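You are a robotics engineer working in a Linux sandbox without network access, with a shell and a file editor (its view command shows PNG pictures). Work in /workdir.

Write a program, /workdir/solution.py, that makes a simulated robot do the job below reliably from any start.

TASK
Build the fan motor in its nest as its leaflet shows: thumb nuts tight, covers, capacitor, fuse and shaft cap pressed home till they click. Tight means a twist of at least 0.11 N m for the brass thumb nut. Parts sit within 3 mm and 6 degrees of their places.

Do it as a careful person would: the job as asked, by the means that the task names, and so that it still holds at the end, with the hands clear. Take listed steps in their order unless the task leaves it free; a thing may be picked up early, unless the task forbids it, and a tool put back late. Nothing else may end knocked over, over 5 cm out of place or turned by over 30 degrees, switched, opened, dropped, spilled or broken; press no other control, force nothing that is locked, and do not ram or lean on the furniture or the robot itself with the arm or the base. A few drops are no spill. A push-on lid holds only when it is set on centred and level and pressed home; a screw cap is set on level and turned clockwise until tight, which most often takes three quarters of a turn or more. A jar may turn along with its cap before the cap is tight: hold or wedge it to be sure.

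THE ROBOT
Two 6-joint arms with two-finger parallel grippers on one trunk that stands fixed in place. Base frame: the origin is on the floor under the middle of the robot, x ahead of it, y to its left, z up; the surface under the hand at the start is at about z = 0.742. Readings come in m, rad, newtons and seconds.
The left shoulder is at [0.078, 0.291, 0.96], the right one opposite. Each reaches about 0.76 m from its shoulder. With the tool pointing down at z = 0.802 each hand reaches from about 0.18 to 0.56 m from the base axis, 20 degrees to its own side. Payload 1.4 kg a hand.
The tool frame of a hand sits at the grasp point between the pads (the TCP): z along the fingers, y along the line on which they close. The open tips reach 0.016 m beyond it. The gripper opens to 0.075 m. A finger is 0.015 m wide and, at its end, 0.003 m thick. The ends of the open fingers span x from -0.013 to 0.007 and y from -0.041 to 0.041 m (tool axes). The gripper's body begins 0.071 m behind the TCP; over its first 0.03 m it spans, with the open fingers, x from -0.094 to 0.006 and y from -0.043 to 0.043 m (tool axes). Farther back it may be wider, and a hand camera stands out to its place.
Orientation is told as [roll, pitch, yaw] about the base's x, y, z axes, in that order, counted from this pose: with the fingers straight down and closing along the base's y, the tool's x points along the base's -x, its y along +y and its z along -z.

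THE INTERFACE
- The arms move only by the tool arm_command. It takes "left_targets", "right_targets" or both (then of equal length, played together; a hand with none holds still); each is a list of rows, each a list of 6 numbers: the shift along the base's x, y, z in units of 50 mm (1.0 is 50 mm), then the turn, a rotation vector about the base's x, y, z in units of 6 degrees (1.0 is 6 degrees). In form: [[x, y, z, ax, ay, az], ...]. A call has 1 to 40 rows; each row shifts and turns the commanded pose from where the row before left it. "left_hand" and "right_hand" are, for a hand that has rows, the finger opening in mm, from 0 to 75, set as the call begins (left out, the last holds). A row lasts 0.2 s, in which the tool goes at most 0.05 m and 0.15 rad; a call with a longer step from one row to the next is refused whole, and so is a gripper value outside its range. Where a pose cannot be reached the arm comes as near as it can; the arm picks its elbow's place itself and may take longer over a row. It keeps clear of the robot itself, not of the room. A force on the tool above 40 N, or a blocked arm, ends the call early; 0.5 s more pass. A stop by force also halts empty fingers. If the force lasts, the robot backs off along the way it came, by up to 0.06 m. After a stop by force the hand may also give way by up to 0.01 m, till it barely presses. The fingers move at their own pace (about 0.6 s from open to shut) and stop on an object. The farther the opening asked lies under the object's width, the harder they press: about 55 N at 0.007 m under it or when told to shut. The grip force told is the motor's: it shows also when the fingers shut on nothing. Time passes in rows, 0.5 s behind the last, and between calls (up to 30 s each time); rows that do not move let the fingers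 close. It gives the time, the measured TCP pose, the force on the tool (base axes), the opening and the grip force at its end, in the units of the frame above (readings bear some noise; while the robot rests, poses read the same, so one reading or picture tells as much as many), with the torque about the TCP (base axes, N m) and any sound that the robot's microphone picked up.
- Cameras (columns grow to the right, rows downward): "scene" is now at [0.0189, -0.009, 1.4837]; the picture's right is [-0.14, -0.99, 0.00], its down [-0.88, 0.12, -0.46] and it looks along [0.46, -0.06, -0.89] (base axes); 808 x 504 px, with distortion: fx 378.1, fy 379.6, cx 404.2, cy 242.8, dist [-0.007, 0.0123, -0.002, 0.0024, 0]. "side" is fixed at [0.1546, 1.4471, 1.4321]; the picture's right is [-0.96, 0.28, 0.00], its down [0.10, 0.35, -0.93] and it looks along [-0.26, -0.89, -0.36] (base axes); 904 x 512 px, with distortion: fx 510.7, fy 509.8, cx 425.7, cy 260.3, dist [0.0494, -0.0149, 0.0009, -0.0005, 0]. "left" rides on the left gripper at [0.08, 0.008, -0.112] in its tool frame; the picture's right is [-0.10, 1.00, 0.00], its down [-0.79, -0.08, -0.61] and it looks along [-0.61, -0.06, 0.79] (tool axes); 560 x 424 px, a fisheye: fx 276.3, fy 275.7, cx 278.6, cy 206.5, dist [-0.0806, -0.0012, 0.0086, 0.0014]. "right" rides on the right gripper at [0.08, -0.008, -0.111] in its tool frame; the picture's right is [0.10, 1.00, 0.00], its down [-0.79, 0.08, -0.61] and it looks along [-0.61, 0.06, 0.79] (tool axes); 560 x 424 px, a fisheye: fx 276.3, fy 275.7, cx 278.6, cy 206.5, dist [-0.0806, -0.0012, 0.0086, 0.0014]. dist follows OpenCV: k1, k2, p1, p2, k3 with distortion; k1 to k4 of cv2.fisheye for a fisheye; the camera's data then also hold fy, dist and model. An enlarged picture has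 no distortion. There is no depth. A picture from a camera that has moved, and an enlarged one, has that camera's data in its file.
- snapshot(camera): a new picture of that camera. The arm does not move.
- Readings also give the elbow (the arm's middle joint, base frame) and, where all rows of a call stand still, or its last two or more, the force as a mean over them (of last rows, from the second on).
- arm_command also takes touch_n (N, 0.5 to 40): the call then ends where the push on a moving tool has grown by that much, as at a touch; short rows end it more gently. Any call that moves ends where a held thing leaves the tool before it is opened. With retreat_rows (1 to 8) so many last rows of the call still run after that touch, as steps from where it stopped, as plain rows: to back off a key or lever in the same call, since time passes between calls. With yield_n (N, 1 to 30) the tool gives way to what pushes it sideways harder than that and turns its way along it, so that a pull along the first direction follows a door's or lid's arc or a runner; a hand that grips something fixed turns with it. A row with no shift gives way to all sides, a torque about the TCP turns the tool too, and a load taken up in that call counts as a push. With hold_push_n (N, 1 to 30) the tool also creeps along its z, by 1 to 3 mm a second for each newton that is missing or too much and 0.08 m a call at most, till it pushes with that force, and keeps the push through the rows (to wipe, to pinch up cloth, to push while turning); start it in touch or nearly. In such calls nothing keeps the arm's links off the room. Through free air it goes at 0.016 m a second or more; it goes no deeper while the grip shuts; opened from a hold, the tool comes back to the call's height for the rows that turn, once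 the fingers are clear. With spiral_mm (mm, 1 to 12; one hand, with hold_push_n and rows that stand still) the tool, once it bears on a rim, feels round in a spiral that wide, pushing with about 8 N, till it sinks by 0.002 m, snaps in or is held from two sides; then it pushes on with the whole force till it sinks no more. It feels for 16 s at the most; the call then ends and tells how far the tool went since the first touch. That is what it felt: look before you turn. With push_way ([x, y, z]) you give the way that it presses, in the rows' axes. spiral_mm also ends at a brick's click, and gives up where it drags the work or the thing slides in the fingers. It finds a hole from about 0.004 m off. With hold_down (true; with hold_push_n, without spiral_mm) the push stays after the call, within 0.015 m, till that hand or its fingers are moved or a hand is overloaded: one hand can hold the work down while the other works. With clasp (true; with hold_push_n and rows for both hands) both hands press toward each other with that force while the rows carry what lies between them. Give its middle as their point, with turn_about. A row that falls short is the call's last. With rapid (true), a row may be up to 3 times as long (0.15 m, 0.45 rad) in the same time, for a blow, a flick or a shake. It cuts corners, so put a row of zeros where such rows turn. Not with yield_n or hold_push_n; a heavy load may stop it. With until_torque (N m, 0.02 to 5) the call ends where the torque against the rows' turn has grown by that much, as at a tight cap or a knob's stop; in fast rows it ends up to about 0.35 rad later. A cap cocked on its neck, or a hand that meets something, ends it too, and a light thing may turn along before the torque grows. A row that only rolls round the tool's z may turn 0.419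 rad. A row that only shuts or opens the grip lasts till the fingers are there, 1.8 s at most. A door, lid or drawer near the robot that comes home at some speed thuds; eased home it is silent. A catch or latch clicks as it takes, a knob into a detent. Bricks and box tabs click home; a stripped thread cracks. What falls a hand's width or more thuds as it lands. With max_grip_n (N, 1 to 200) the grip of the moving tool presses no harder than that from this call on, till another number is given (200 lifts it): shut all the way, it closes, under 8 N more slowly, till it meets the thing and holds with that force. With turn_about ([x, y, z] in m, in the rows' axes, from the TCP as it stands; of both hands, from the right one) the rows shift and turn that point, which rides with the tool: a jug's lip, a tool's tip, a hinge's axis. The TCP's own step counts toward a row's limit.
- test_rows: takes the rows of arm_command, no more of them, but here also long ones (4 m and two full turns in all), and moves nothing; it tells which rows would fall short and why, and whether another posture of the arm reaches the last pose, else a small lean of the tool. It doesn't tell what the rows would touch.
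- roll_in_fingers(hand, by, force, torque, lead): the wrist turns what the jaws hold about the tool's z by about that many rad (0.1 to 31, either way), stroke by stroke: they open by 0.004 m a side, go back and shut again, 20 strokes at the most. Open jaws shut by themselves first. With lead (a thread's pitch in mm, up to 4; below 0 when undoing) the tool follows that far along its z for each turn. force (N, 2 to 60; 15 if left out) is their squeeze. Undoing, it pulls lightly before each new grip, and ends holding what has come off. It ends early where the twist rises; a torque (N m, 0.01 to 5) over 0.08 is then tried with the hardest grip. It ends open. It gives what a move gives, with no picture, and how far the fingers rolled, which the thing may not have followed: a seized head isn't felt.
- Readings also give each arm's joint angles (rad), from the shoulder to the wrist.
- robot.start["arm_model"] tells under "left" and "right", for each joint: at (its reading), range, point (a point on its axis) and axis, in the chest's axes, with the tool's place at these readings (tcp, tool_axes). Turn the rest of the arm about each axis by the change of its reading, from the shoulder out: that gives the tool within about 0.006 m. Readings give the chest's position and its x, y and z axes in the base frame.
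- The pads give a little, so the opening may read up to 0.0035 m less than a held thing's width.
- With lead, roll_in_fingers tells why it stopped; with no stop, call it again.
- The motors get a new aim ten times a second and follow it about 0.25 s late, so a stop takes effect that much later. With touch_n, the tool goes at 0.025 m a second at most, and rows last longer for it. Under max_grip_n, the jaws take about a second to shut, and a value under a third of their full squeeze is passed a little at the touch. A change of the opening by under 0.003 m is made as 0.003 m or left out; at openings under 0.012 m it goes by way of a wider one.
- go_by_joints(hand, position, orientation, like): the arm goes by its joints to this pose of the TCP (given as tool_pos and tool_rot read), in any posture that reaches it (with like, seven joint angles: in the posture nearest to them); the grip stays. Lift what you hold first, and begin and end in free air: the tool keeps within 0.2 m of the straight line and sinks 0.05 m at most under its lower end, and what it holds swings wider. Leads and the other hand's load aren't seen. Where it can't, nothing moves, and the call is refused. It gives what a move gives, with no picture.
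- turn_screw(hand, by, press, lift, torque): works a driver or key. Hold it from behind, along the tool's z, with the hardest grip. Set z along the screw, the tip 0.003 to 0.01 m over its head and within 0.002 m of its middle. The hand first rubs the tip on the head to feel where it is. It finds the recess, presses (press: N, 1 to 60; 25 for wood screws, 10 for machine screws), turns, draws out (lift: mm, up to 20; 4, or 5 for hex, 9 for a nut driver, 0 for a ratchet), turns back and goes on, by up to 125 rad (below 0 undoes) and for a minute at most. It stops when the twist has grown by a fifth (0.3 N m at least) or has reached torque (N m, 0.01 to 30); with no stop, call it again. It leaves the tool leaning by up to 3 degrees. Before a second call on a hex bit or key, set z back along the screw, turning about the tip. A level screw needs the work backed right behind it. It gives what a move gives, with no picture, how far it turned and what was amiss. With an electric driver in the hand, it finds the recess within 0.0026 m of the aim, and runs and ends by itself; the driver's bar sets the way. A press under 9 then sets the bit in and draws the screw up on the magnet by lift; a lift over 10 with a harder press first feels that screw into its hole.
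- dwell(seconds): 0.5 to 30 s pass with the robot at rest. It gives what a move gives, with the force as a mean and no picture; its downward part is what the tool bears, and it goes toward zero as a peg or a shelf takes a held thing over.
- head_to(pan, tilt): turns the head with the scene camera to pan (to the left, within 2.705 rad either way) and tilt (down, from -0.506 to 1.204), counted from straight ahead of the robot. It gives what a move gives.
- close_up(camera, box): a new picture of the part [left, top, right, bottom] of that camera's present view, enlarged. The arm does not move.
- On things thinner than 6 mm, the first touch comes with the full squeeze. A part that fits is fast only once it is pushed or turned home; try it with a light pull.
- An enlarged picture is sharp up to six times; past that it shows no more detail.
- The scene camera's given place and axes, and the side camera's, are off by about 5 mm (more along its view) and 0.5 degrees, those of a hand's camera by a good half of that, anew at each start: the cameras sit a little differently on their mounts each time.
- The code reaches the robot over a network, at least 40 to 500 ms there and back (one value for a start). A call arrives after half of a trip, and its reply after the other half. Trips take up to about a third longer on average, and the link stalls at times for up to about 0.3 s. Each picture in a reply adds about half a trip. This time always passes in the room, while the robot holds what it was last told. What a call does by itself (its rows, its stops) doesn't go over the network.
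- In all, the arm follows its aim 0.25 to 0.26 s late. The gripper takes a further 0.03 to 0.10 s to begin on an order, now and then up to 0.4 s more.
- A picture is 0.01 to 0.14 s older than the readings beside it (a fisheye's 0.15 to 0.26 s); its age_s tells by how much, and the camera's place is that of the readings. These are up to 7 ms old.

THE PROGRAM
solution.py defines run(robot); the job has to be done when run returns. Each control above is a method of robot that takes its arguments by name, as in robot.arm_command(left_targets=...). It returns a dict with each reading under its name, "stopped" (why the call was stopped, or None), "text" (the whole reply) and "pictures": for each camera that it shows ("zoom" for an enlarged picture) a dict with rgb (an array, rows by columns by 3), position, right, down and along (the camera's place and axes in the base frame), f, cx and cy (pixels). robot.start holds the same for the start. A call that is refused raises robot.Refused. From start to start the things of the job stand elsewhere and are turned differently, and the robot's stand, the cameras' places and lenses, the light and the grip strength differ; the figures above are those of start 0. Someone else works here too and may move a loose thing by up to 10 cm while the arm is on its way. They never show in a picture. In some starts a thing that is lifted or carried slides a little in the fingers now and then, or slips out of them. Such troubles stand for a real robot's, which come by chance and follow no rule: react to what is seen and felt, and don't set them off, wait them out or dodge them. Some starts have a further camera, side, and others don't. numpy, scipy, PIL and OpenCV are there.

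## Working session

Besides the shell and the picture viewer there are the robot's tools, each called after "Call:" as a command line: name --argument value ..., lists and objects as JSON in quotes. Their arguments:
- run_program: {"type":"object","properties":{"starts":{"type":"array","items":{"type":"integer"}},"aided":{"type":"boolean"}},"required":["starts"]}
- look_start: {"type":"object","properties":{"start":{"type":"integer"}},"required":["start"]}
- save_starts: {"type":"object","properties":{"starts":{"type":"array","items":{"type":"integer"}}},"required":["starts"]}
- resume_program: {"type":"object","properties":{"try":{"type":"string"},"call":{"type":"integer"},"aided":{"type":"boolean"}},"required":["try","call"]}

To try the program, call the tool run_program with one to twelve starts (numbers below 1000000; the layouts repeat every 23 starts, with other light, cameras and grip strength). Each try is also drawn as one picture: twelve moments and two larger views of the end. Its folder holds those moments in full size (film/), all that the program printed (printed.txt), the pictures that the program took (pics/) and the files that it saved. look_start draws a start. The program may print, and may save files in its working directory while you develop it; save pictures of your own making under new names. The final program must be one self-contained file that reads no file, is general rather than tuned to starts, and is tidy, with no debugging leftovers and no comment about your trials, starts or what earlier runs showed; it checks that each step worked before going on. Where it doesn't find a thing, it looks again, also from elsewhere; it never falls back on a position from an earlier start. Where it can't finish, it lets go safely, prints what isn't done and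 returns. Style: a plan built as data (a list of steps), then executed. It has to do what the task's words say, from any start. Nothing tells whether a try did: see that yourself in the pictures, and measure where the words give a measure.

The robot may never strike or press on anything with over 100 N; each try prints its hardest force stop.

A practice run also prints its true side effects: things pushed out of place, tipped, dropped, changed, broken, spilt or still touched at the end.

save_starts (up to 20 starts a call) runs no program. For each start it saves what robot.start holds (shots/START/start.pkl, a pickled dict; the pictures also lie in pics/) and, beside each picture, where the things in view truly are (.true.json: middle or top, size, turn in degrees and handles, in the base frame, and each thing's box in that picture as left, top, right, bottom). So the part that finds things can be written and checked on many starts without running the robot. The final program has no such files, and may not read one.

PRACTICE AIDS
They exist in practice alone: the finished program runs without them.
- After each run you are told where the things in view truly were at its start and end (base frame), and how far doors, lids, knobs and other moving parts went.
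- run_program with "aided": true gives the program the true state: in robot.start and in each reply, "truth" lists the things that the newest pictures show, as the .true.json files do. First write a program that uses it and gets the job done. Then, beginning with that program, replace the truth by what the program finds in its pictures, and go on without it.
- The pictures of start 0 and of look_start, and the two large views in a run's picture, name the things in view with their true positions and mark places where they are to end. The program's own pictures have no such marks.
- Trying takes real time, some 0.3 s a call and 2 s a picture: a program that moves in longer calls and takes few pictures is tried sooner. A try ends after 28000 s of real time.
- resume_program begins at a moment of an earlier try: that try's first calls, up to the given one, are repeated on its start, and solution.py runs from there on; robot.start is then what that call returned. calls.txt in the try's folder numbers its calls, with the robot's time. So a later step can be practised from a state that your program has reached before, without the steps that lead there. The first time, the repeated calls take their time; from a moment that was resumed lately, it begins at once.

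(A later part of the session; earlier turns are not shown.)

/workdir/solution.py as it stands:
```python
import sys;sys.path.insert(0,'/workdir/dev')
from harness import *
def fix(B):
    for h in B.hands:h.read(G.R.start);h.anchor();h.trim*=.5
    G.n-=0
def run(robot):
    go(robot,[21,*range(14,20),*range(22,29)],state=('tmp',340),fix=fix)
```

```bash
cd /workdir; cat src/00_head.py src/45_arm.py src/50_hand.py src/75_screw.py
```

```text
"""Builds the fan motor in its nest, step by step as the leaflet shows.

Every thing is a small set of solids whose edges are fitted to enlarged pictures. The head camera
maps the table, the hand cameras guide each grasp and each fit, and every fit also corrects a model
of the arm's own errors. Parts are set by position, pressed by force, and checked by eye.
"""
import contextlib
import functools
import itertools
from dataclasses import dataclass

import cv2
import numpy as np
from scipy.spatial import ConvexHull, cKDTree
from scipy.spatial.transform import Rotation

MM = 1e-3
DEG = np.pi / 180
UP = np.array([0.0, 0.0, 1.0])
DOWN = np.diag([-1.0, 1, -1])
TABLE_Z = 0.742


class Trouble(Exception):
    """A step did not work out."""


@contextlib.contextmanager
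def tolerated():
    """Reports a trouble and goes on."""
    try:
        yield
    except Trouble as trouble:
        print("Trouble:", trouble)


# ---------------------------------------------------------------- poses

def unit(v):
    return v / np.maximum(np.linalg.norm(v, axis=-1, keepdims=True), 1e-12)


def pose(place=(0, 0, 0), turn=None):
    out = np.eye(4)
    out[:3, 3] = place
    if turn is not None:
        out[:3, :3] = turn
    return out


def spin(axis, angle):
    """Rotation matrices about a coordinate axis; the angle may be an array."""
    c, s = np.cos(angle), np.sin(angle)
    i, j = (axis + 1) % 3, (axis + 2) % 3
    out = np.zeros(np.shape(angle) + (3, 3))
    out[..., axis, axis] = 1
    out[..., i, i], out[..., i, j], out[..., j, i], out[..., j, j] = c, -s, s, c
    return out


def turn_of(vector):
    return cv2.Rodrigues(np.asarray(vector, float))[0]


def vector_of(turn):
    return Rotation.from_matrix(turn[..., :3, :3]).as_rotvec()


def inverse(T):
    return np.linalg.inv(T)


def carry(T, points):
    return points @ T[:3, :3].T + T[:3, 3]


def motion(twist, about):
    """The rigid motion that turns by twist[3:] about a point and shifts it by twist[:3]."""
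    turn = turn_of(twist[3:])
    return pose(about - turn @ about + twist[:3], turn)


def twist_of(T, about):
    return np.r_[carry(T, about) - about, vector_of(T)]


def moved(T, shift):
    return pose(shift) @ T


def angle_between(a, b):
    return np.arccos(np.clip(unit(a) @ unit(b), -1, 1))


def turn_onto(a, b):
    """The least rotation that takes direction a to direction b."""
    return turn_of(unit(np.cross(a, b)) * angle_between(a, b))


def heading(direction):
    return np.arctan2(direction[1], direction[0])


def wrap(angle, period=2 * np.pi):
    return (angle + period / 2) % period - period / 2


def spread(shift, turn):
    """A diagonal covariance of a twist from its deviations in mm and degrees."""
    return np.diag(np.r_[np.broadcast_to(shift, 3) * MM, np.broadcast_to(turn, 3) * DEG] ** 2)



# ---------------------------------------------------------------- an arm

class Arm:
    """An arm's joints, from the base to the wrist's roll, and its commands."""

    LINKS = [(2, (0.02, 0, 0)), (1, (0, 0, 0.264)), (1, (0.245, 0, 0.06)), (1, (0.074, 0, 0)),
             (2, (0, 0, 0)), (0, (0.1662, 0, -0.044))]
    TOOL = spin(1, np.pi / 2)
    LOW = np.array([-1.9, -0.7, -1.17, -1.53, -1.53, -2.05])
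    HIGH = np.array([1.9, 2.0, 1.47, 1.53, 1.53, 2.05])
    STIFFNESS = np.array([80, 80, 80, 10, 10, 10.0])

    def __init__(self, robot, side):
        self.robot, self.side = robot, side
        self.sign = 1 if side == "left" else -1
        self.base = np.array([0.06, 0.3 * self.sign, 0.9604])
        self.rest = np.array([1.35 * self.sign, -0.03, 0.21, 1.39, 0, 0])
        self.sounds = ""
        self.read(robot.start)
        self.aim, self.sent = self.q, self.reading

    def read(self, reply):
        turn = Rotation.from_euler("xyz", reply[self.side + "_tool_rot"]).as_matrix() @ DOWN
        self.reading = pose(reply[self.side + "_tool_pos"], turn)
        self.q = self.solve(self.reading)
        self.wrench = np.r_[reply[self.side + "_ft_force"], reply[self.side + "_torque"]]
        self.width, self.squeeze = reply[self.side + "_gripper_width"], reply[self.side + "_grasp_force"]
        self.sounds += "".join(line for line in reply.get("text", "").splitlines() if line.startswith("heard"))
        self.reply = reply

    def chain(self, q):
        """The places and axes of the joints, the TCP's place last, and the tool's pose."""
        turn, places, axes = np.eye(3), [np.broadcast_to(self.base, q.shape[:-1] + (3,))], []
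        for k, (axis, link) in enumerate(self.LINKS):
            turn = turn @ spin(axis, q[..., k])
            axes.append(turn[..., axis])
            places.append(places[-1] + turn @ link)
        tool = np.broadcast_to(np.eye(4), q.shape[:-1] + (4, 4)).copy()
        tool[..., :3, :3], tool[..., :3, 3] = turn @ self.TOOL, places[-1]
        return np.stack(places, -2), np.stack(axes, -2), tool

    def tool(self, q):
        return self.chain(q)[2]

    def solve(self, tool, least_bend=0.0):
        """The joints for tool poses; out of reach, the elbow comes out as straight as it may be."""
        turn = tool[..., :3, :3] @ self.TOOL.T
        wrist = tool[..., :3, 3] - turn @ self.LINKS[5][1] - self.base
        yaw = np.arctan2(wrist[..., 1], wrist[..., 0])
        turn = spin(2, -yaw) @ turn
        pitch = np.arctan2(-turn[..., 2, 0], turn[..., 0, 0])
        out = np.hypot(wrist[..., 0], wrist[..., 1]) - 0.02 - 0.074 * np.cos(pitch)
        up = wrist[..., 2] + 0.074 * np.sin(pitch)
        upper, fore = 0.264, np.hypot(0.245, 0.06)
        bend = np.arccos(np.clip((out ** 2 + up ** 2 - upper ** 2 - fore ** 2) / (2 * upper * fore), -1, 1))
        bend = np.maximum(bend, least_bend)
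        shoulder = np.arctan2(out, up) - np.arctan2(fore * np.sin(bend), upper + fore * np.cos(bend))
        elbow = bend - np.arctan2(0.245, 0.06)
        return np.stack([yaw, shoulder, elbow, pitch - shoulder - elbow, np.arcsin(np.clip(turn[..., 1, 0], -1, 1)),
                         np.arctan2(-turn[..., 1, 2], turn[..., 1, 1])], -1)

    def slack(self, q):
        """How far the joints are from their nearest limit."""
        return np.minimum(q - self.LOW, self.HIGH - q).min(-1)

    def jacobian(self, q, point=(0, 0, 0)):
        places, axes, tool = self.chain(q)
        return np.c_[np.cross(axes, carry(tool, np.array(point)) - places[:-1]), axes].T

    def forcing(self, q, force, point, torque=(0, 0, 0)):
        """What to add to the joints' aim so that a point of the tool pushes with a force."""
        return self.jacobian(q, point).T @ np.r_[force, torque] / self.STIFFNESS

    def rows(self, aims):
        """Rows of arm_command through these joint aims, with more put in where a step is too long."""
        rows = []
        for aim in aims:
            for count in itertools.count(1):
                poses = np.r_[[self.sent], self.tool(np.linspace(self.aim, aim, count + 1)[1:])]
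                shifts = np.diff(poses[:, :3, 3], axis=0)
                turns = vector_of(poses[1:, :3, :3] @ poses[:-1, :3, :3].transpose(0, 2, 1))
                if np.linalg.norm(shifts, axis=1).max() < 0.047 and np.linalg.norm(turns, axis=1).max() < 0.145:
                    break
            rows += np.c_[shifts / 0.05, turns / (6 * DEG)].tolist()
            self.aim, self.sent = aim, poses[-1]
        return rows

    def follow(self, path, opening=None, **options):
        """Runs through joint places, a row each at least; returns why it was stopped, if it was."""
        rows = self.rows(np.clip(path, self.LOW - [0, 0.3, 0.1, 0, 0, 0], self.HIGH))
        if opening is not None:
            options[self.side + "_hand"] = float(np.clip(opening / MM, 0, 75))
        for k in range(0, len(rows), 40):
            self.read(self.robot.arm_command(**{self.side + "_targets": rows[k:k + 40]}, **options))
            if stopped := self.reply["stopped"]:
                self.anchor()
                return stopped
        return None

    def anchor(self):
        """Makes the present pose the commanded one, which a stop leaves known only roughly."""
        self.aim, self.sent = self.q, self.reading
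        with contextlib.suppress(self.robot.Refused):
            self.read(self.robot.go_by_joints(hand=self.side, position=self.reply[self.side + "_tool_pos"],
                                              orientation=self.reply[self.side + "_tool_rot"],
                                              like=self.reply[self.side + "_joint angles"]))


# ---------------------------------------------------------------- a hand: an arm with its errors and its camera

class Hand(Arm):
    """Moves and looks in the table's true frame, by what is believed of the arm's errors."""

    FRICTION = np.array([6, 14, -10, 10, 10, 10]) * 1e-3
    DRAG = np.array([4.5, 12, 8, 8, 7, 6]) * 1e-3
    SHAKE = np.array([1.5, 1.5, -1.3, -1.3, 1.1, 1.1, -0.9, -0.9, 0.7, 0.7, -0.5, -0.5, 0, 0, 0])
    PLAY = np.array([2, 2.5, 2.5, 2, 1.2, 1]) * 1e-3
    WANDER = np.array([3, 6, 8, 6, 4, 4]) * 1e-3
    CENTRE = np.array([0.5, 0, TABLE_Z])

    def __init__(self, robot, side, belief):
        super().__init__(robot, side)
        self.belief = belief
        first = robot.start["pictures"][side]
        self.lens = {key: first[key] for key in ("f", "cx", "cy", "dist")}
        self.offsets, self.wander, self.play, self.mount = ((side, n) for n in ("offsets", "wander", "play", "mount"))
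        self.errors = ["stand", self.offsets, self.wander, self.play, self.mount]
        belief.set(self.offsets, np.zeros(6), np.diag(np.array([0.025, 0.025, 0.04, 0.06, 0.04, 0.05]) ** 2))
        belief.set(self.wander, np.zeros(6), np.diag(self.WANDER ** 2))
        belief.set(self.play, np.zeros(6), np.diag(self.PLAY ** 2))
        belief.set(self.mount, inverse(self.reading) @ camera_of(first), spread(3, 0.4))
        self.trim, self.burden = np.zeros(6), None
        self.calibrated = False

    def error(self):
        return self.belief[self.offsets] + self.belief[self.wander] + self.belief[self.play]

    def true(self, q=None):
        """The tool's true pose at these joint readings, or now."""
        return motion(self.belief["stand"], self.CENTRE) @ self.tool((self.q if q is None else q) + self.error())

    def joints(self, tools):
        """The joint readings at which the tool truly has these poses."""
        error = self.error()
        least_bend = np.arctan2(0.245, 0.06) + self.LOW[2] + error[2]
        return self.solve(inverse(motion(self.belief["stand"], self.CENTRE)) @ tools, max(least_bend, 0.1)) - error

    def reaches(self, tools, margin=0.06):
        q = self.joints(tools)
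        return (self.slack(q) > margin) & (q[..., 2] + self.error()[2] > self.LOW[2])

    def camera(self):
        return self.true() @ self.belief[self.mount]

    def picture(self, points, margin):
        """An enlarged view of some points and of a margin (m) round them."""
        local = carry(inverse(self.camera()), points)
        angle = np.minimum(np.arctan2(np.linalg.norm(local[:, :2], axis=1), local[:, 2]), 1.2)
        radius = self.lens["f"] * angle * (1 + self.lens["dist"][0] * angle ** 2)
        pixels = np.array([self.lens["cx"], self.lens["cy"]]) + unit(local[:, :2]) * radius[:, None]
        pixels = np.clip(pixels, (70, 10), (490, 330))
        half = np.ptp(pixels, axis=0).max() / 2 + self.lens["f"] * margin / np.linalg.norm(local, axis=1).min()
        half = np.clip(half, 45, 165)
        middle = np.clip((pixels.min(0) + pixels.max(0)) / 2, half, (560 - half, 424 - half))
        box = np.r_[middle - half, middle + half].tolist()
        return View(self.robot.close_up(camera=self.side, box=box)["pictures"]["zoom"], self.camera())

    def bias(self, q):
        """What the aim must differ from the joints for the arm to carry itself and its load."""
        return self.trim + (self.forcing(q, UP * self.burden[0], self.burden[1]) if self.burden else 0)

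    def send(self, aims, opening=None, **options):
        """Runs through joint aims, and lets the belief forget what the move has changed."""
        before, swing = self.q, np.ptp(np.r_[[self.q], aims], axis=0)
        stopped = self.follow(aims, opening, **options)
        travel = np.maximum(np.abs(self.q - before), swing - 2 * np.abs(self.FRICTION))
        for name, size, keep in ((self.play, self.PLAY, np.exp(-travel / 0.008)),
                                 (self.wander, self.WANDER, np.full(6, np.exp(-np.linalg.norm(self.q - before) / 1.5)))):
            self.belief.fade(name, keep, size)
        return stopped

    def move(self, path, opening=None, **options):
        return self.send([q + self.bias(q) for q in path], opening, **options)

    def line(self, goal, step, start=None):
        """Joint places along a straight way of the tool."""
        start = self.true() if start is None else start
        twist = twist_of(goal @ inverse(start), start[:3, 3])
        count = int(max(np.linalg.norm(twist[:3]) / step, np.linalg.norm(twist[3:]) / 0.1)) + 1
        return self.joints(np.array([motion(twist * (k + 1) / count, start[:3, 3]) @ start for k in range(count)]))

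    def settle(self, path, opening=None):
        """Runs a path in free air and ends with fading shakes, which take the joints through their friction."""
        if stopped := self.move([*path, *(path[-1] + np.outer(self.SHAKE, self.FRICTION))], opening):
            raise Trouble(stopped)
        miss = path[-1] - self.q
        self.trim += miss * np.clip(np.abs(miss / self.FRICTION).max() / 2, 0.3, 0.8)

    def glide(self, tool, step=4 * MM):
        """Goes slowly and straight, with a light tremor so that the joints do not trail."""
        path = self.line(tool, step)
        return self.move([*(path + 0.8 * np.outer(np.resize([1, 1, -1, -1], len(path)), self.FRICTION)), path[-1]])

    def rub(self, tool, point, force, radius, lead=()):
        """Touches down at a pose and bears on it, shaking and circling ever less, so that a held part feels about."""
        share = np.linspace(0, 1, len(self.SHAKE))
        circle = spin(2, 16 * share + self.reply["time_s"])[:, :, 0] * radius * np.interp(share, (0, 0.2, 0.85), (0, 1, 0))[:, None]
        path = self.joints(np.array([moved(tool, shift) for shift in circle]))
        self.move([*lead, *(q + self.forcing(q, -UP * force * min(1, 4 * part), point) + shake * self.FRICTION
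                            for q, part, shake in zip(path, share, self.SHAKE))])

    def push(self, tool, point, forces):
        """Aims at a pose and pushes a point of the tool straight down on top of that, a row for each force."""
        q = self.joints(tool)
        return self.move([q + self.forcing(q, -UP * force, point) for force in forces])

    def home_in(self, point, place, within):
        for _ in range(3):
            miss = place - carry(self.true(), point)
            if np.linalg.norm(miss) < within or np.linalg.norm(self.wrench[:3]) > 5:
                break
            self.nudge(point, miss)

    def nudge(self, point, shift):
        """Shifts a point of the tool a little by shoulder and wrist alone, while friction holds the rest."""
        joints = [1, 3, 4]
        rates = self.jacobian(self.q + self.error(), point)[:3, joints]
        step = np.zeros(6)
        step[joints] = np.linalg.solve(rates.T @ rates + 0.015 ** 2 * np.eye(3), rates.T @ shift)
        centre, way = self.q + self.bias(self.q), np.sign(step)
        lead = np.maximum((self.aim - centre) * way, self.DRAG)
        aim = np.where(np.abs(step) > 1e-3, centre + way * lead + step, self.aim)
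        self.send([(self.aim + aim) / 2, aim])

    def grip(self, opening):
        self.send([self.aim] * 2, opening)

    def clicked(self):
        return "snap" in self.sounds or "click" in self.sounds


# ---------------------------------------------------------------- screwing a nut down

TIGHT = 0.14        # N m
NUT_GRIP = 40       # N; the fingers slip on a tight nut before its thread is harmed
NUT_OPENING = 26 * MM
STROKE_STEP = 7.5 * DEG


def widest_stroke(bench, nut, seat):
    """The hand that can turn a nut farthest in one go, and its poses from the stroke's start to its end."""
    grasps, yaws = grasps_of(nut.kind), np.arange(np.pi, -np.pi, -STROKE_STEP)
    obstacles = bench.obstacles([nut])
    obstacles = obstacles[(obstacles[:, 2] > seat[2] + 2 * MM) & (np.linalg.norm((obstacles[:, :3] - seat)[:, :2], axis=1) > 4 * MM)]
    best = -np.inf, None, None
    for hand, lean in itertools.product(bench.hands, range(12)):
        grasp = moved(grasps.tools[33 + lean], UP * MM)
        tools = np.array([pose(seat, spin(2, heading(seat - hand.base) + yaw)) @ grasp for yaw in yaws])
        free = hand.reaches(np.array([tools, pose(UP * 0.03) @ tools]), 0.1).all(0)
        free[free] = [clearance(gripper(NUT_OPENING), tool, obstacles, 0.005) > 4 * MM for tool in tools[free]]
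        for run in np.split(np.arange(len(free)), np.nonzero(np.diff(free))[0] + 1):
            run = run[max(0, len(run) - 25) // 2:][:25]
            merit = np.log(len(run)) - 0.02 * lean - 0.25 * (hand is not nut.fitting.hand)
            if free[run[0]] and len(run) > 3 and merit > best[0]:
                best = merit, hand, tools[run]
    if best[1] is None:
        raise Trouble("no hand can turn the nut")
    return best[1:]


def turn_nut(hand, tools, count):
    """Strokes a nut clockwise up to so many times; tells whether it came to withstand the twist, thrice running."""
    def stroke(path, **options):
        share = np.linspace(0, 1, len(path))
        aims = [q + lag * (1 - part) + hand.forcing(q, -UP * 1.2 * np.sin(np.pi * part), PAD) for q, part in zip(path, share)]
        return hand.move([aims[0], *aims], 0, max_grip_n=NUT_GRIP, **options)

    path, lag, firm = hand.joints(tools), np.zeros(6), 0
    while count > 0 or firm:
        stopped = stroke(path, until_torque=TIGHT)
        if abs(hand.width - 17 * MM) > 2 * MM:
            return False
        count, firm = count - 1, firm + 1 if "torque" in (stopped or "") else 0
        reached = np.abs(path - hand.q).sum(1).argmin()
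        hand.move([hand.q, *(path[reached::-1] + lag)], NUT_OPENING)
        if np.linalg.norm((hand.true() - tools[0])[:3, 3]) > 7 * MM:
            return False
        if firm == 3:
            stroke(np.linspace(path[0], path[3], 8))
            return True
        lag += 0.5 * (path[0] - hand.q)
        lag /= max(1, np.abs(lag / hand.FRICTION).max() / 1.5)
    return False


def screw_down(bench, nut, seat):
    """Turns a nut until it is tight, and sees between whiles how far it has gone down."""
    hand, tools = widest_stroke(bench, nut, seat)
    if not hand.calibrated:
        calibrate(bench, hand)
    over, tight = moved(tools[0], UP * 0.024), False
    travel(bench, hand, over, NUT_OPENING)
    for _ in range(12):
        bench.orient(hand)
        bench.belief.loosen(nut, spread((0.1, 0.1, 3), 0.3))
        if not bench.look(hand, nut, doubt=spread((0.5, 0.5, 3), 2)):
            raise Trouble("the nut is not on its post")
        if tight and bench.pose(nut)[2, 3] - seat[2] < 1.5 * MM:
            return
        hand.settle(hand.line(tools[0], 6 * MM))
        tight = turn_nut(hand, tools, 4 * 2 * np.pi / (len(tools) * STROKE_STEP))
        hand.send([hand.aim] * 2, NUT_OPENING, max_grip_n=200)
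        lifted = moved(hand.true(), UP * (over - hand.true())[2, 3])
        hand.settle([*hand.line(lifted, 6 * MM), *hand.line(over, 0.01, lifted)])
    raise Trouble("the nut does not come tight")
```

```bash
cd /workdir; cat dev/l.sh; cat dev/harness.py; dev/l.sh 027 342 385 "see nest" | cut -c1-230
```

```text
#!/bin/bash
# l.sh RUN from to [grep -v pattern]
awk -v a=$2 -v b=$3 '$1+0>=a && $1+0<=b && $1~/^[0-9]+$/' /workdir/runs/$1*/log.txt | grep -Ev "${4:-zzzz}" | sed -E 's/^([0-9]+) [0-9]+s +/\1 /; s/ +/ /g; s/\[ /[/g; s/ \]/]/g; s/-0\. /0 /g; s/-0\.\]/0]/g; s/\. / /g; s/\.\]/]/g' | cut -c1-150
"""dev harness: logging, overlays, state pickles"""
import sys,os,pickle,io,types,traceback,time
sys.path.insert(0,'/workdir/dev')
import numpy as np,cv2
np.set_printoptions(precision=1,suppress=True,linewidth=200)
C=types.ModuleType('core');sys.modules['core']=C
_src=open('/workdir/dev/core.py').read();open('core_used.py','w').write(_src);exec(compile(_src,os.path.abspath('core_used.py'),'exec'),C.__dict__)
from core import *
G=types.SimpleNamespace(n=0,t=0,B=None,R=None,truth=None,on=True,hook=None)
LOG=open('log.txt','w',buffering=1)
def log(*a): print(G.n,'%.0fs'%G.t,*a,file=LOG)
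class Proxy:
    def __init__(s,r): s._r=r;s.start=r.start;s.Refused=r.Refused
    def __getattr__(s,k):
        f=getattr(s._r,k)
        def g(**kw):
            G.n+=1;r=f(**kw);G.t=r.get('time_s',G.t);G.last=r
            if r.get('truth'):G.truth=r['truth']
            if r.get('stopped'):log('STOPPED',r['stopped'])
            for line in r.get('text','').split('\n'):
                if line and not line.startswith(('left','right','chest','head pan','time_s','stopped')) and k!='close_up':log('TEXT',line[:260])
            return r
        return g
class P(pickle.Pickler):
    def persistent_id(s,o):
        if isinstance(o,Proxy):return 'robot'
        if isinstance(o,C.Kind):return next(k for k,v in {**KINDS,'nest':NEST}.items() if v is o)
        if isinstance(o,C.View):return 'none'
class U(pickle.Unpickler):
    def persistent_load(s,k): return G.R if k=='robot' else None if k=='none' else {**KINDS,'nest':NEST}[k]
def save(tag,*st):
    with open(f'state_{tag}_{G.n}.pkl','wb') as f:P(f).dump((G.n,G.B,st))
def load(path):
    G.n,G.B,st=U(open(path,'rb')).load()
    for t in G.B.things:
        if t.strain is None:t.strain=np.eye(4)
    for h in G.B.hands:h.__dict__.setdefault('sounds','')
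    G.B.__dict__.setdefault('frame',(808,504))
    if not hasattr(G.B,'built'):
        G.B.built=[t for t in G.B.things if t.built]
        for t in G.B.things:t.clicked=False;t.fitting=None
    return st
def rel(T):
    N=G.B.pose(G.B.nest);L=inverse(N)@T;p=L[:3,3]/MM;p[2]=(T[2,3]-TABLE_Z)/MM
    return 'at %s tilt %s yaw %.1f'%(p,np.degrees(L[:2,2]),np.degrees(np.arctan2(L[1,0],L[0,0])))
def held(h): return next((t for t in G.B.things if t.holder is h),None) if G.B else None
def wrapm(cls,name,after=None,before=None):
    f=getattr(cls,name)
    def g(*a,**k):
        x=before(*a,**k) if before else None
        r=f(*a,**k)
        if after:after(r,x,*a,**k)
        return r
    setattr(cls,name,g)
def a_send(r,x,h,aims,*a,**k):
    if G.B is None or G.B.nest.lost:return
    t=held(h);who=[f.name for f in traceback.extract_stack()[:-2] if f.name not in('g','move','send')][-2:]
    log(' ',h.side[0],'.'.join(who),len(aims),rel(G.B.pose(t)) if t else 'tcp %s'%(h.true()[:3,3]/MM),'F',h.wrench[:3],'w%.1f g%.0f'%(h.width/MM,h.squeeze))
wrapm(C.Hand,'send',a_send)
NL=open('nudge.txt','w',buffering=1)
def a_nudge(r,x,h,point,shift): print(*np.round(np.r_[x[0]*1e3,(x[1]-x[0])*1e3,(h.aim-x[0])*1e3,(h.q-x[0])*1e3,h.bias(h.q)*1e3,shift*1e3,(carry(h.true(),point)-carry(h.true(x[0]),point))*1e3,h.wrench[2]],2),file=NL)
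wrapm(C.Hand,'nudge',a_nudge,lambda h,*a:(h.q,h.aim))
def a_fit(r,x,*a,**k): G.fit=r
wrapm(C.View,'fit',a_fit)
def a_study(r,x,B,h,V,t,*a,**k):
    f=G.fit;tw=twist_of(f.motion,f.about)
    log('   see',t.name,'ok' if r else 'NO','sup %.2f n%d'%(f.support,f.count),'d',tw[:3]/MM,tw[3:]/DEG,rel(B.pose(t)) if t is not B.nest else '')
    if not hasattr(V,'im'):V.im=(255*(V.rgb/255.)**.75).astype(np.uint8);pickle.dump((dict(rgb=None,f=V.f,cx=V.centre[0],cy=V.centre[1]),V.camera,h.true(),h.width,t.name,x),open(f'v_{G.n}.pkl','wb'));cv2.imwrite(f'raw_{G.n}.png',V.rgb[...,::-1])
    cam=V.camera;V.camera=h.camera()
    Pt,_=V.edges(B.bodies(B.group(t)),B.in_the_way(h,V,t),8)
    for u in V.project(Pt):cv2.circle(V.im,tuple(int(round(x*16)) for x in u),18,((255,0,255) if t.holder else (0,255,255)) if r else (255,0,0),-1,cv2.LINE_AA,4)
    V.camera=cam;cv2.imwrite(f'look_{G.n}.jpg',V.im[::-1,::-1,::-1])
wrapm(C.Bench,'study',a_study,lambda B,h,V,t,*a,**k:B.pose(t))
def a_plan(p,x,B,t,*a,**k):
    pit=lambda T:np.arctan2(-T[2,0],-T[2,2])/DEG
    log('PLAN',t.name,p and '%s pitch %.0f>%.0f final %s cost %.1f open %.0f goal %s'%(p.hand.side,pit(B.pose(t)@p.grasp),pit(p.tool),p.final,p.cost,p.opening/MM,rel(p.goal)))
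wrapm(C,'plan_carry',a_plan);wrapm(C,'plan_held',a_plan)
C.print=lambda *a:log('PRINT',*a)
def a_over(S,x,B):
    G.S=S;cv2.imwrite(f'over_{G.n}.png',S.view.rgb[...,::-1])
wrapm(C.Bench,'overview',a_over)
def a_survey(r,x,B,*a,**k):
    G.B=B;log('SURVEY lost',[t.name for t in B.things if t.lost])
    V=G.S.view;im=V.rgb.copy()
    for u in V.project(V.edges(B.bodies(B.present()),(),4)[0]):cv2.circle(im,tuple(int(round(x*16)) for x in u),10,(255,0,255),-1,cv2.LINE_AA,4)
    cv2.imwrite(f'survey_{G.n}.jpg',im[...,::-1])
wrapm(C.Bench,'survey',a_survey)
wrapm(C.Bench,'aim_camera',lambda r,x,B,h:log('mount',r,'%.2f'%G.fit.support,twist_of(G.fit.motion,G.fit.about)*1e3))
def a_cal(r,x,B,h): log('offsets',h.side,h.error()*1e3,'trim',h.trim*1e3)
wrapm(C,'calibrate',a_cal)
wrapm(C,'fetch',lambda p,x,B,t,*a,**k:save('f%02d'%G.k,t,p))
def go(robot,steps,state=None,extra=None,fix=None):
    G.R=Proxy(robot);k=-1
    try:
        if state:
            import glob
            st=load(sorted(glob.glob(f'/workdir/runs/{state[0]}*/state_*_{state[1]}.pkl'))[-1])
            if st:
                f=C.fetch
                def once(*a,**kw): C.fetch=f;return st[1]
                C.fetch=once;G.B.nearest_loose=lambda name:(G.B.__dict__.pop('nearest_loose'),st[0])[1]
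            if fix:fix(G.B)
        else: G.B=C.prepare(G.R)
        for k in steps:
            G.k=k
            if 'nearest_loose' not in G.B.__dict__:save('s%02d'%k)
            log('==== STEP',k,PLAN[k])
            if not C.perform(G.B,PLAN[k]):print('GAVE UP at',k,PLAN[k],'call',G.n);return
        save('s%02d'%(k+1))
        if extra:extra(G.B)
        print('done',G.n,'calls')
    except Exception as e:
        log(traceback.format_exc());print('FAIL at call',G.n,repr(e)[:200])
342 ==== STEP 21 screw the thumb nut tight
343 r travel.settle 24 tcp [419.9 -17.8 877.2] F [0.2 0.5 0.1] w27.3 g0
345 see nut ok sup 0.86 n168 d [-0.7 0.4 -0.5] [0.1 -0.4 0] at [31 -30.8 87.4] tilt [-0.3 0.9] yaw 89.7
346 r screw_down.settle 20 tcp [420.1 -19.4 849.1] F [0.5 -0.2 -0.4] w27.3 g0
347 r turn_nut.stroke 26 tcp [407.6 -5.6 851.7] F [-1.1 1.2 -1.1] w16.5 g31
348 r screw_down.turn_nut 26 tcp [417.4 -18.5 856] F [-2.8 -1.3 -0.5] w26.4 g0
349 r turn_nut.stroke 26 tcp [407.2 -5.2 854] F [-2.4 -0.7 -0.8] w16.5 g30
350 r screw_down.turn_nut 26 tcp [417.1 -19.1 852.7] F [-2.7 -1.4 0.7] w26.4 g0
351 STOPPED stopped in row 26 (right hand): the held thing left the tool; the commanded pose is now the measured one
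352 r turn_nut.stroke 26 tcp [400 0.3 853.3] F [0.4 -0.2 0.9] w0.0 g12
353 r do.screw_down 2 tcp [400.4 1.1 853.2] F [0.3 1.5 0.5] w26.1 g0
355 r screw_down.settle 51 tcp [420.2 -17.7 876.2] F [0.1 -0.8 0.2] w26.1 g0
357 see nut ok sup 0.86 n162 d [-0.4 0.2 -0.5] [0 -0.1 0] at [31 -30.8 87.2] tilt [-0.2 0.9] yaw 89.7
358 r screw_down.settle 20 tcp [419.7 -20.7 847.8] F [0.5 0.6 -0.1] w26.1 g0
359 r turn_nut.stroke 26 tcp [408.8 -6.4 851.4] F [0.5 -0.6 -1.5] w16.8 g31
360 r screw_down.turn_nut 26 tcp [417.8 -17 856.8] F [-0.1 -1.3 -0.8] w25.8 g0
361 STOPPED stopped in row 13 (right hand): the held thing left the tool; the commanded pose is now the measured one
362 r turn_nut.stroke 26 tcp [420.7 -4.8 858.7] F [-0.3 -1.2 -0.7] w0.0 g34
363 r do.screw_down 2 tcp [420.7 -4.9 858.7] F [-0.3 -0.4 -0.3] w26.1 g0
364 r screw_down.settle 32 tcp [418.8 -19.6 875.7] F [0.9 0.4 0.9] w26.1 g0
366 see nut ok sup 0.86 n168 d [-0.8 0 -0.4] [0 -0.2 0] at [31.1 -30.9 87.3] tilt [-0.2 0.9] yaw 89.7
367 r screw_down.settle 20 tcp [418.9 -18.4 850.2] F [-0.8 -1 -0.4] w26.1 g0
368 STOPPED stopped in row 24 (right hand): the held thing left the tool; the commanded pose is now the measured one
369 r turn_nut.stroke 26 tcp [396.7 -10 851] F [-1 -0.1 0.3] w0.0 g42
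370 r do.screw_down 2 tcp [395.7 -11.9 850.7] F [1.7 0.6 0.4] w26.1 g0
372 r screw_down.settle 48 tcp [420 -18.3 875.8] F [-0.9 -1.1 -1.3] w26.1 g0
374 see nut ok sup 0.87 n162 d [-0.3 0.4 -0.3] [-0.1 0 0] at [31 -30.9 87.3] tilt [-0.3 0.9] yaw 89.7
375 r screw_down.settle 20 tcp [419.7 -18.7 849.4] F [0.5 0.4 -0.8] w26.1 g0
376 STOPPED stopped in row 26 (right hand): the held thing left the tool; the commanded pose is now the measured one
377 r turn_nut.stroke 26 tcp [400.5 -0.2 854] F [0.5 -0.1 -0.3] w0.0 g42
378 r do.screw_down 2 tcp [400 -0.3 854.1] F [0.2 1 0.7] w26.1 g0
380 r screw_down.settle 51 tcp [419.9 -18.7 878.6] F [1.1 0.4 0.6] w26.1 g0
382 see nut ok sup 0.89 n168 d [-0.3 0.3 -0.3] [0 0 0] at [31 -30.9 87.3] tilt [-0.3 0.9] yaw 89.7
383 r screw_down.settle 20 tcp [420.8 -20 849.3] F [-0.7 -0.1 0.3] w26.1 g0
384 STOPPED stopped in row 26 (right hand): the held thing left the tool; the commanded pose is now the measured one
385 r turn_nut.stroke 26 tcp [399.2 -0.7 852.4] F [-0.5 0.5 0.2] w0.0 g42
```

```bash
cd /workdir; cat src/20_models.py; dev/l.sh 025 342 362 "see nest" | cut -c1-200; ls runs/027_start0 | grep -v -E "^(look|raw|v_|state|over|survey)"; grep -n "NUT_GRIP\|TIGHT =" runs/02[345]*/core_used.py
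```

```text
# ---------------------------------------------------------------- the things of the job

@dataclass(eq=False)
class Kind:
    """A sort of thing. Its z is up when it is built in, from its foot; sizes are in mm."""
    solids: list
    colours: tuple          # dark and bright end of each of its colours, in balanced light
    holds: tuple = ()       # how far down, as heights over its foot, the fingertips may reach; the best first
    jaws: tuple = (0, 0)    # its width there along x and y
    turns: int = 0          # how many turns about z leave it the same; 0 if it is round
    reversible: bool = False
    stands: bool = True     # whether it is likely to be found standing
    lies: bool = False
    marks: tuple = ()       # places, with their normals, that differ in colour and so tell its ends apart
    squash: float = 99.0    # how far under its width the fingers are sent
    thumb: tuple = ()       # the opening with which the fingertips press on it, and at what height
    weight: float = 0.0     # N

    def __post_init__(self):
        self.corners = np.vstack([solid.corners for solid in self.solids])
        self.height = self.corners[:, 2].max()
        self.middle = UP * self.height / 2
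        self.radius = np.linalg.norm(self.corners - self.middle, axis=1).max()
        self.skin = np.vstack([solid.skin() for solid in self.solids if np.ptp(solid.z) > MM])
        self.bulk = max(self.solids, key=lambda solid: solid.half.prod())

    def resting(self, place, yaw, lying):
        """Its pose on the table with its bulk over a place: standing, or lying with its top toward `yaw`."""
        turn = spin(2, yaw) @ spin(1, np.pi / 2 * lying)
        height = self.bulk.half[0] if lying else self.bulk.middle[2]
        return pose(np.r_[place[:2], TABLE_Z + height] - turn @ self.bulk.middle, turn)


def four(x, y):
    return [(x, y), (-x, y), (-x, -y), (x, -y)]


def label(x, y, z):
    """Marks for the large print near the top of a box's two broad faces."""
    return tuple(((side * x, across, up), (side, 0, 0))
                 for side in (1, -1) for across in np.linspace(-y, y, 15) for up in np.linspace(*z, 5))


def cover(colour):
    return Kind([Prism(21, (0, 20.5), bore=19, bevel=0.4, shows="tbs"),
                 Prism(21, (20.5, 22.5), bore=5.1, bevel=0.4, mouth=0.8, shows="tT"),
                 Prism(11.4, (22, 25), bore=8.7, bevel=0.4, mouth=0.8, shows="tT")],
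                (colour,), holds=(10, 14, 17), jaws=(42, 42), thumb=(31, 22.5))


POSTS = four(31.5, 31.5)
MAT = (77, 94, 76)
GREEN = ((48, 59, 47), (92, 112, 91))
BROWN = ((66, 48, 40), (128, 94, 78))
WOOD = ((105, 70, 38), (200, 146, 92))
STEEL = ((115, 110, 102), (215, 210, 204))
PAPER = ((160, 152, 132), (240, 232, 210))
BLACK = ((20, 21, 19), (82, 78, 75))

NEST = Kind([Prism((92.5, 52.4), (0, 9.6), 0.3), Prism((79.9, 39.8), (9.6, 13), 8, shows="t"),
             Prism(10.6, (12.6, 23.1), bore=8.55, bevel=0.4, mouth=0.8, shows="tsT"),
             Prism((12.4, 22.5), (13, 17), 0.3, bore=(9.5, 19.6), at=(66, 0), shows="tbTBo"),
             Prism((10.45, 14.5), (13, 17), 0.3, bore=(7.55, 11.6), at=(-66, 0), shows="tbTBo"),
             *(Prism(6, (13, 49.85), at=at) for at in POSTS),
             *(Prism(2.32, (49.8, 88), at=at, shows="s") for at in POSTS),
             *(Prism(2.5, (88, 100), at=at, bevel=0.8, shows="tso") for at in POSTS),
             *(Prism(2.8, (12.4, 15.1), at=at, shows="t") for at in four(86.2, 46.2)),
             *(Prism((16.8, 6.4), (9.6, 12.4), 0.3, at=at, shows="") for at in four(75.7, 46.2)),
             *(Prism((6.2, 10.7), (9.6, 12.4), 0.3, at=at, shows="") for at in four(86.3, 29.1))],
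            (WOOD, STEEL), turns=1)

KINDS = {
    "stator": Kind([Prism(40, (12, 30), 8.2, bore=23.5), Prism(34.8, (0, 12), bore=26, shows=""),
                    Prism(34.8, (30, 41.5), bore=26, bevel=3, shows="to"),
                    *(Prism(3, (29.9, 30), at=at, shows="t") for at in POSTS)],
                   (((100, 50, 20), (215, 125, 62)), BLACK), holds=(32,), jaws=(69.6, 69.6), turns=4, weight=5.6),
    "shield": Kind([Prism(40, (15.8, 18.8), 8.2, bore=4.8, shows="tb"),
                    Prism(10.55, (18.4, 28.7), bore=8.55, bevel=0.4, mouth=0.8, shows="tsT"),
                    *(Prism(6, (0, 15.8), at=at, bore=2.9, shows="bs") for at in POSTS),
                    *(Prism(2.85, (18.7, 18.8), at=at, shows="t") for at in POSTS),
                    *(Prism(5.2, (18.7, 18.8), at=at, shows="t") for at in ((29, 0), (0, 29), (-29, 0), (0, -29)))],
                   (STEEL,), holds=(20.3,), jaws=(21.1, 21.1), turns=4, weight=0.7),
    "rotor": Kind([Prism(4, (0, 33.3), bevel=1.2, shows="bs"), Prism(22.5, (33.3, 55.6), bevel=1.55),
                   Prism(4, (54.4, 135), bevel=1.2, shows="ts")],
                  (STEEL,), holds=(68, 90, 112), jaws=(8, 8), lies=True, weight=2.6),
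    "blue cover": cover(((25, 42, 62), (88, 118, 168))),
    "black cover": cover(BLACK),
    "felt ring": Kind([Prism(18, (0, 16), bore=11.2, bevel=0.3)], (((115, 106, 82), (228, 210, 168)),),
                      holds=(8, 11), jaws=(36, 36), reversible=True, squash=3.5),
    "capacitor": Kind([Prism((9, 19), (0, 30), 0.9, bevel=0.9)], (BLACK,), holds=(12,), jaws=(18, 38), turns=2, thumb=(0, 30),
                      stands=False, lies=True, marks=label(9, 11, (19, 25))),
    "fuse": Kind([Prism((7, 11), (0, 24), 0.6, bevel=0.6)], (((125, 120, 108), (240, 232, 218)),),
                 holds=(9,), jaws=(14, 22), turns=2, thumb=(0, 24), stands=False, lies=True, marks=label(7, 7, (16.5, 20.5))),
    "shaft cap": Kind([Prism(7.2, (0, 21.5), bevel=0.8)], (((130, 100, 25), (235, 190, 75)),),
                      holds=(6,), jaws=(14.4, 14.4), thumb=(0, 21.5), stands=False, lies=True,
                      marks=tuple(((x, y, 0), -UP) for x, y in four(1.5, 1.5))),
    "spacer": Kind([Prism(8, (0, 12), bore=4.5, bevel=0.4, mouth=0.8, shows="tbsT")], (((55, 16, 12), (175, 76, 65)),),
                   holds=(3.5,), jaws=(16, 16), reversible=True),
    "nut": Kind([Prism(8.7, (3.7, 14), bore=2.9, mouth=0.8, shows="tbT"), Prism(8.97, (4.5, 13.2), bore=8, shows="s"),
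                 Prism(6.4, (0, 3.7), bore=2.9, shows="bs")],
                (((52, 43, 12), (235, 200, 95)),), holds=(4,), jaws=(18, 18)),
    "bush": Kind([Prism(8, (0, 20), bore=4.5, bevel=0.4, mouth=0.8, shows="tbsT")], (((42, 27, 8), (215, 158, 90)),),
                 holds=(12,), jaws=(16, 16), thumb=(10, 20), reversible=True),
    "stand": Kind([Prism(33.4, (0, 7.8), bevel=0.5), Prism(26.1, (7.8, 44.8), bore=4.8, bevel=0.5, shows="tsT")],
                  (WOOD,)),
}

LEAFLET = Hull([(x, y, z) for x in (-215, 215) for y, z in ((0, 0), (160, 260), (165, 0))])
LEAFLET_FACE = np.array([(x, 0.615 * z, z) for x in np.arange(-0.215, 0.22, 0.012) for z in np.arange(0, 0.265, 0.012)])
SHELF = Hull(list(itertools.product((-110, 168), (-435, 435), (800, 863))))
SHELF_EDGE = np.array([(x, y, z) for y in np.arange(-0.435, 0.44, 0.015) for x, z in (
    *((0.168, z) for z in np.linspace(0.8, 0.863, 5)), *((x, 0.863) for x in np.arange(0.033, 0.16, 0.015)))])

FINGER = [(6.5, 0, 16), (-5.5, 0, 16), (6.5, 3, 16), (-5.5, 3, 16), (-19, 0, 0), (-19, 7, 0), (7, 7, 0), (7, 0, -65),
          (7, 29, -65), (7, 27, -48), (-64, 0, -42), (-64, 26, -42), (-90, 0, -65), (-90, 29, -65)]
FINGERTIPS = np.array([(6.5, 0, 16), (-5.5, 0, 16)]) * MM
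PAD = np.array([-1, 0, 10]) * MM
OPEN_FINGERS = [Wire([(x, side * (37.5 + y), z) for x, y, z in line]) for side in (1, -1) for line in (
    [(6.3, 0, 15.6), (-4.5, 0, 15.5), (-12.2, 0, 7.5), (-18.9, 0, -0.6), (-31.8, 0, -20.7), (-45, 0, -40.8)],
    [(7.8, 1.8, 13.6), (7.8, 3, 7.6), (7.9, 4.2, -0.4)])]
HAND_BODY = [Hull(list(itertools.product(*box))) for box in (
    ((-97, 10), (-52, 52), (-64, -102)), ((-80, -8), (-36, 36), (-100, -270)),
    ((0, 80), (-16, 16), (-114, -134)), ((72, 102), (-23, 23), (-107, -138)))]


@functools.lru_cache(None)
def fingers(opening_mm):
    return [Hull([(x, side * (y + opening_mm / 2), z) for x, y, z in FINGER]) for side in (1, -1)]


def gripper(opening):
    return fingers(round(opening / MM)) + HAND_BODY
343 see nut ok sup 0.87 n186 d [-0.7 0.4 -0.4] [0.1 -0.2 0] at [31 -30.8 87.5] tilt [-0.3 1] yaw 89.7
344 r screw_down.glide 9 tcp [422.7 -17.7 855.6] F [-0.6 -0.4 0.8] w27.3 g0
345 r screw_down.stroke 26 tcp [411.6 -7.5 853.6] F [-1.9 -2.1 2] w16.8 g34
346 r do.screw_down 27 tcp [419.5 -19.1 851.9] F [-0.2 -0.4 -0.4] w25.8 g0
347 r screw_down.stroke 26 tcp [411.1 -7.5 850.5] F [-2.2 -2.2 0.7] w16.8 g32
348 r do.screw_down 27 tcp [419.9 -17.5 849.6] F [0.9 0.7 0.2] w25.8 g0
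349 STOPPED stopped in row 4 (right hand): the torque grew by the amount asked; the commanded pose is now the measured one
349 r screw_down.stroke 26 tcp [418.1 -18.2 849.1] F [-1.5 -0.4 -2.2] w16.8 g32
350 r do.screw_down 4 tcp [423.2 -17.9 852.2] F [-1.7 -1 0] w25.8 g0
351 STOPPED stopped in row 6 (right hand): the torque grew by the amount asked; the commanded pose is now the measured one
351 r screw_down.stroke 26 tcp [420.6 -19.9 851.4] F [-2.9 -0.8 -2.1] w16.5 g32
352 r do.screw_down 5 tcp [420.8 -17.6 851.4] F [-3.7 -1.6 -0.5] w26.7 g0
354 see nut ok sup 0.87 n188 d [0 0.3 -1.1] [0 0.1 0] at [30.9 -30.7 86.5] tilt [-0.3 1.1] yaw 89.7
355 r screw_down.stroke 7 tcp [422.5 -18.9 850.9] F [1.5 1.2 3.3] w16.5 g31
356 r do.screw_down 2 tcp [422.8 -19.3 850.6] F [1.2 0.8 1.4] w26.7 g0
357 r screw_down.glide 8 tcp [426 -17.2 875] F [1.8 0 0.2] w26.7 g0
357 ==== STEP 14 set the nut in
357 PLAN nut right pitch 40>40 final True cost 4.7 open 32 goal at [31.5 31.5 92.3] tilt [0 0] yaw -0.0
358 r travel.settle 27 tcp [540.2 -15.4 786.4] F [1.5 0 -1.4] w31.6 g0
359 see nut ok sup 0.84 n168 d [-1.5 2.8 0.2] [0.1 0.6 0] at [4.3 86 0] tilt [0 0.3] yaw 89.8
360 r take.settle 16 tcp [544.2 -15.1 796.7] F [0.1 -0.5 -0.3] w31.6 g0
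361 see nut ok sup 0.83 n170 d [0 -0.6 -0.4] [0 0.2 0] at [4.4 86.1 0] tilt [0.1 0.4] yaw 89.7
362 r take.settle 16 tcp [540.4 -15.2 790.8] F [3.4 1.5 -0.7] w31.6 g0
calls.txt
core_used.py
film
film.png
log.txt
nudge.txt
pics
printed.txt
solution.py
runs/025_start0/core_used.py:1791:TIGHT = 0.14        # N m
runs/025_start0/core_used.py:1792:NUT_GRIP = 40       # N; the fingers slip on a tight nut before its thread is harmed
runs/025_start0/core_used.py:1833:        return hand.move([aims[0], *aims], 0, max_grip_n=NUT_GRIP, **options)
```

```bash
cd /workdir; cat runs/024_start0/solution.py; grep -v TEXT runs/024_start0/log.txt | cut -c1-170 | head -70; cat runs/027_start0/printed.txt | head -20
```

```text
import sys;sys.path.insert(0,'/workdir/dev')
from harness import *
def run(robot):
    G.R=Proxy(robot);nut,plan=load('/workdir/runs/022_start0/state_x3_340.pkl');B=G.B
    seat=carry(B.pose(B.nest),np.array([31.5,-31.5,86.8])*MM)
    h,tools=widest_sweep(B,nut,seat)
    B.orient(h)
    if not B.look(h,nut):print('no nut');return
    for grip,tq in ((0,.08),(0,.12),(200,.12),(200,.12),(200,.15),(200,.2),(200,.25),(200,.3),(200,.4),(200,.6),(25,.12),(25,.2),(25,.3),(12,.12)):
        q=h.joints(pose(seat)@tools)
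        s=h.move([q[0],q[0],*q],0 if grip else .027,max_grip_n=grip or 200,until_torque=tq)
        k=np.argmin(np.abs(q-h.q).sum(1))
        log('GRIP',grip,tq,'%.0f'%h.squeeze,'at',k,'T',h.wrench[5])
        h.move([h.q,h.q,*q[:k+1][::-1]],.027)
        if 'crack' in h.sounds:break
341 0s    see nest ok sup 0.61 n619 d [ 1.1 -1.  -0. ] [ 0.1  0.2 -0.6] 
342 0s    see nut ok sup 0.88 n224 d [-0.   0.2 -0. ] [ 0. -0. -0.] at [ 31.  -30.8  87.6] tilt [-0.4  1. ] yaw 89.8
343 811s   r <module>.run 27 tcp [409.  -11.4 852. ] F [-1.7 -2.7  0.2] w27.3 g0
343 811s GRIP 0 0.08 0 at 24 T -0.02
344 817s   r <module>.run 27 tcp [416.9 -21.  852.4] F [-2.7 -1.1 -0.1] w27.3 g0
345 822s   r <module>.run 27 tcp [410.3  -9.6 853.8] F [-0.5 -0.7 -0.3] w27.3 g0
345 822s GRIP 0 0.12 0 at 24 T 0.02
346 829s   r <module>.run 27 tcp [419.3 -20.8 853.6] F [-0.6  0.5 -0.2] w27.3 g0
347 831s STOPPED stopped in row 6 (right hand): the torque grew by the amount asked; the commanded pose is now the measured one
347 831s   r <module>.run 27 tcp [419.  -20.2 853.2] F [-0.7 -0.5 -1.6] w16.5 g55
347 831s GRIP 200 0.12 55 at 2 T -0.16
348 832s   r <module>.run 5 tcp [422.1 -19.9 857.1] F [-1.8  0.5 -0.4] w26.7 g0
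349 834s STOPPED stopped in row 5 (right hand): the torque grew by the amount asked; the commanded pose is now the measured one
349 834s   r <module>.run 27 tcp [420.  -20.6 857.1] F [-2.7 -0.5 -1.2] w16.2 g54
349 834s GRIP 200 0.12 54 at 0 T -0.05
350 835s   r <module>.run 3 tcp [423.9 -18.4 859.6] F [-1.3 -0.2  1.2] w27.3 g0
351 841s   r <module>.run 27 tcp [411.3 -20.  855.9] F [-2.7 -3.  -0.8] w0.0 g39
351 841s GRIP 200 0.15 39 at 24 T 0.01
352 847s   r <module>.run 27 tcp [420.7 -19.  855.4] F [-0.8  0.5 -0.4] w27.0 g0
353 849s STOPPED stopped in row 6 (right hand): the torque grew by the amount asked; the commanded pose is now the measured one
353 849s   r <module>.run 27 tcp [419.7 -19.2 854.9] F [-1.1 -0.5 -3.1] w16.5 g55
353 849s GRIP 200 0.2 55 at 1 T -0.14
354 851s   r <module>.run 4 tcp [420.6 -19.3 857. ] F [-2.  -1.  -0.8] w27.3 g0
355 853s STOPPED stopped in row 6 (right hand): the torque grew by the amount asked; the commanded pose is now the measured one
355 853s   r <module>.run 27 tcp [419.8 -19.7 856.6] F [-0.8 -0.4 -2.1] w16.5 g55
355 853s GRIP 200 0.25 55 at 1 T -0.13
356 854s   r <module>.run 4 tcp [421.6 -19.3 855.6] F [-1.9 -0.9 -1.2] w27.3 g0
357 857s STOPPED stopped in row 10 (right hand): the torque grew by the amount asked; the commanded pose is now the measured one
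357 857s   r <module>.run 27 tcp [421.8 -24.1 861.1] F [-2.3 -1.   0.1] w0.0 g37
357 857s GRIP 200 0.3 37 at 5 T -0.04
358 859s   r <module>.run 8 tcp [417.4 -14.9 850.9] F [-2.7 -0.6 -0.2] w27.0 g0
359 864s STOPPED stopped in row 13 (right hand): the held thing left the tool; the commanded pose is now the measured one
359 864s   r <module>.run 27 tcp [418.5  -4.8 855.6] F [0.9 1.7 0.8] w0.0 g42
359 864s GRIP 200 0.4 42 at 9 T 0.05
360 866s   r <module>.run 12 tcp [419.6 -19.5 855.6] F [-2.8 -0.1 -0.5] w27.0 g0
361 871s STOPPED stopped in row 13 (right hand): the held thing left the tool; the commanded pose is now the measured one
361 871s   r <module>.run 27 tcp [420.2 -11.3 859.4] F [1.7 1.1 2.6] w0.0 g42
361 871s GRIP 200 0.6 42 at 9 T 0.01
362 874s   r <module>.run 12 tcp [420.4 -18.5 855.5] F [-4.7 -1.4 -0.5] w27.0 g0
363 877s STOPPED stopped in row 9 (right hand): the torque grew by the amount asked; the commanded pose is now the measured one
363 877s   r <module>.run 27 tcp [418.3 -17.5 854.2] F [-0.5 -0.4 -1. ] w16.8 g28
363 877s GRIP 25 0.12 28 at 4 T -0.04
364 880s   r <module>.run 7 tcp [420.9 -18.1 856.1] F [-0.2  0.4 -0.6] w26.7 g0
365 891s   r <module>.run 27 tcp [410.1  -5.7 855.7] F [-2.4 -3.7  1.3] w16.8 g26
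365 891s GRIP 25 0.2 26 at 24 T 0.1
366 897s   r <module>.run 27 tcp [419.5 -18.1 855.9] F [-0.4 -0.4 -0.6] w26.7 g0
367 906s   r <module>.run 27 tcp [412.1  -7.4 855.7] F [-2.5 -2.7  0.5] w17.1 g22
367 906s GRIP 25 0.3 22 at 24 T 0.13
368 912s   r <module>.run 27 tcp [419.9 -18.2 856.6] F [-1.9 -0.4 -0.8] w27.0 g0
369 923s   r <module>.run 27 tcp [411.2  -6.6 855.4] F [-1.3 -2.3  0.1] w17.1 g12
369 923s GRIP 12 0.12 12 at 24 T 0.08
370 929s   r <module>.run 27 tcp [419.4 -16.8 856.3] F [-0.2 -1.   0. ] w27.3 g0
GAVE UP at 21 screw the thumb nut tight call 1020
```

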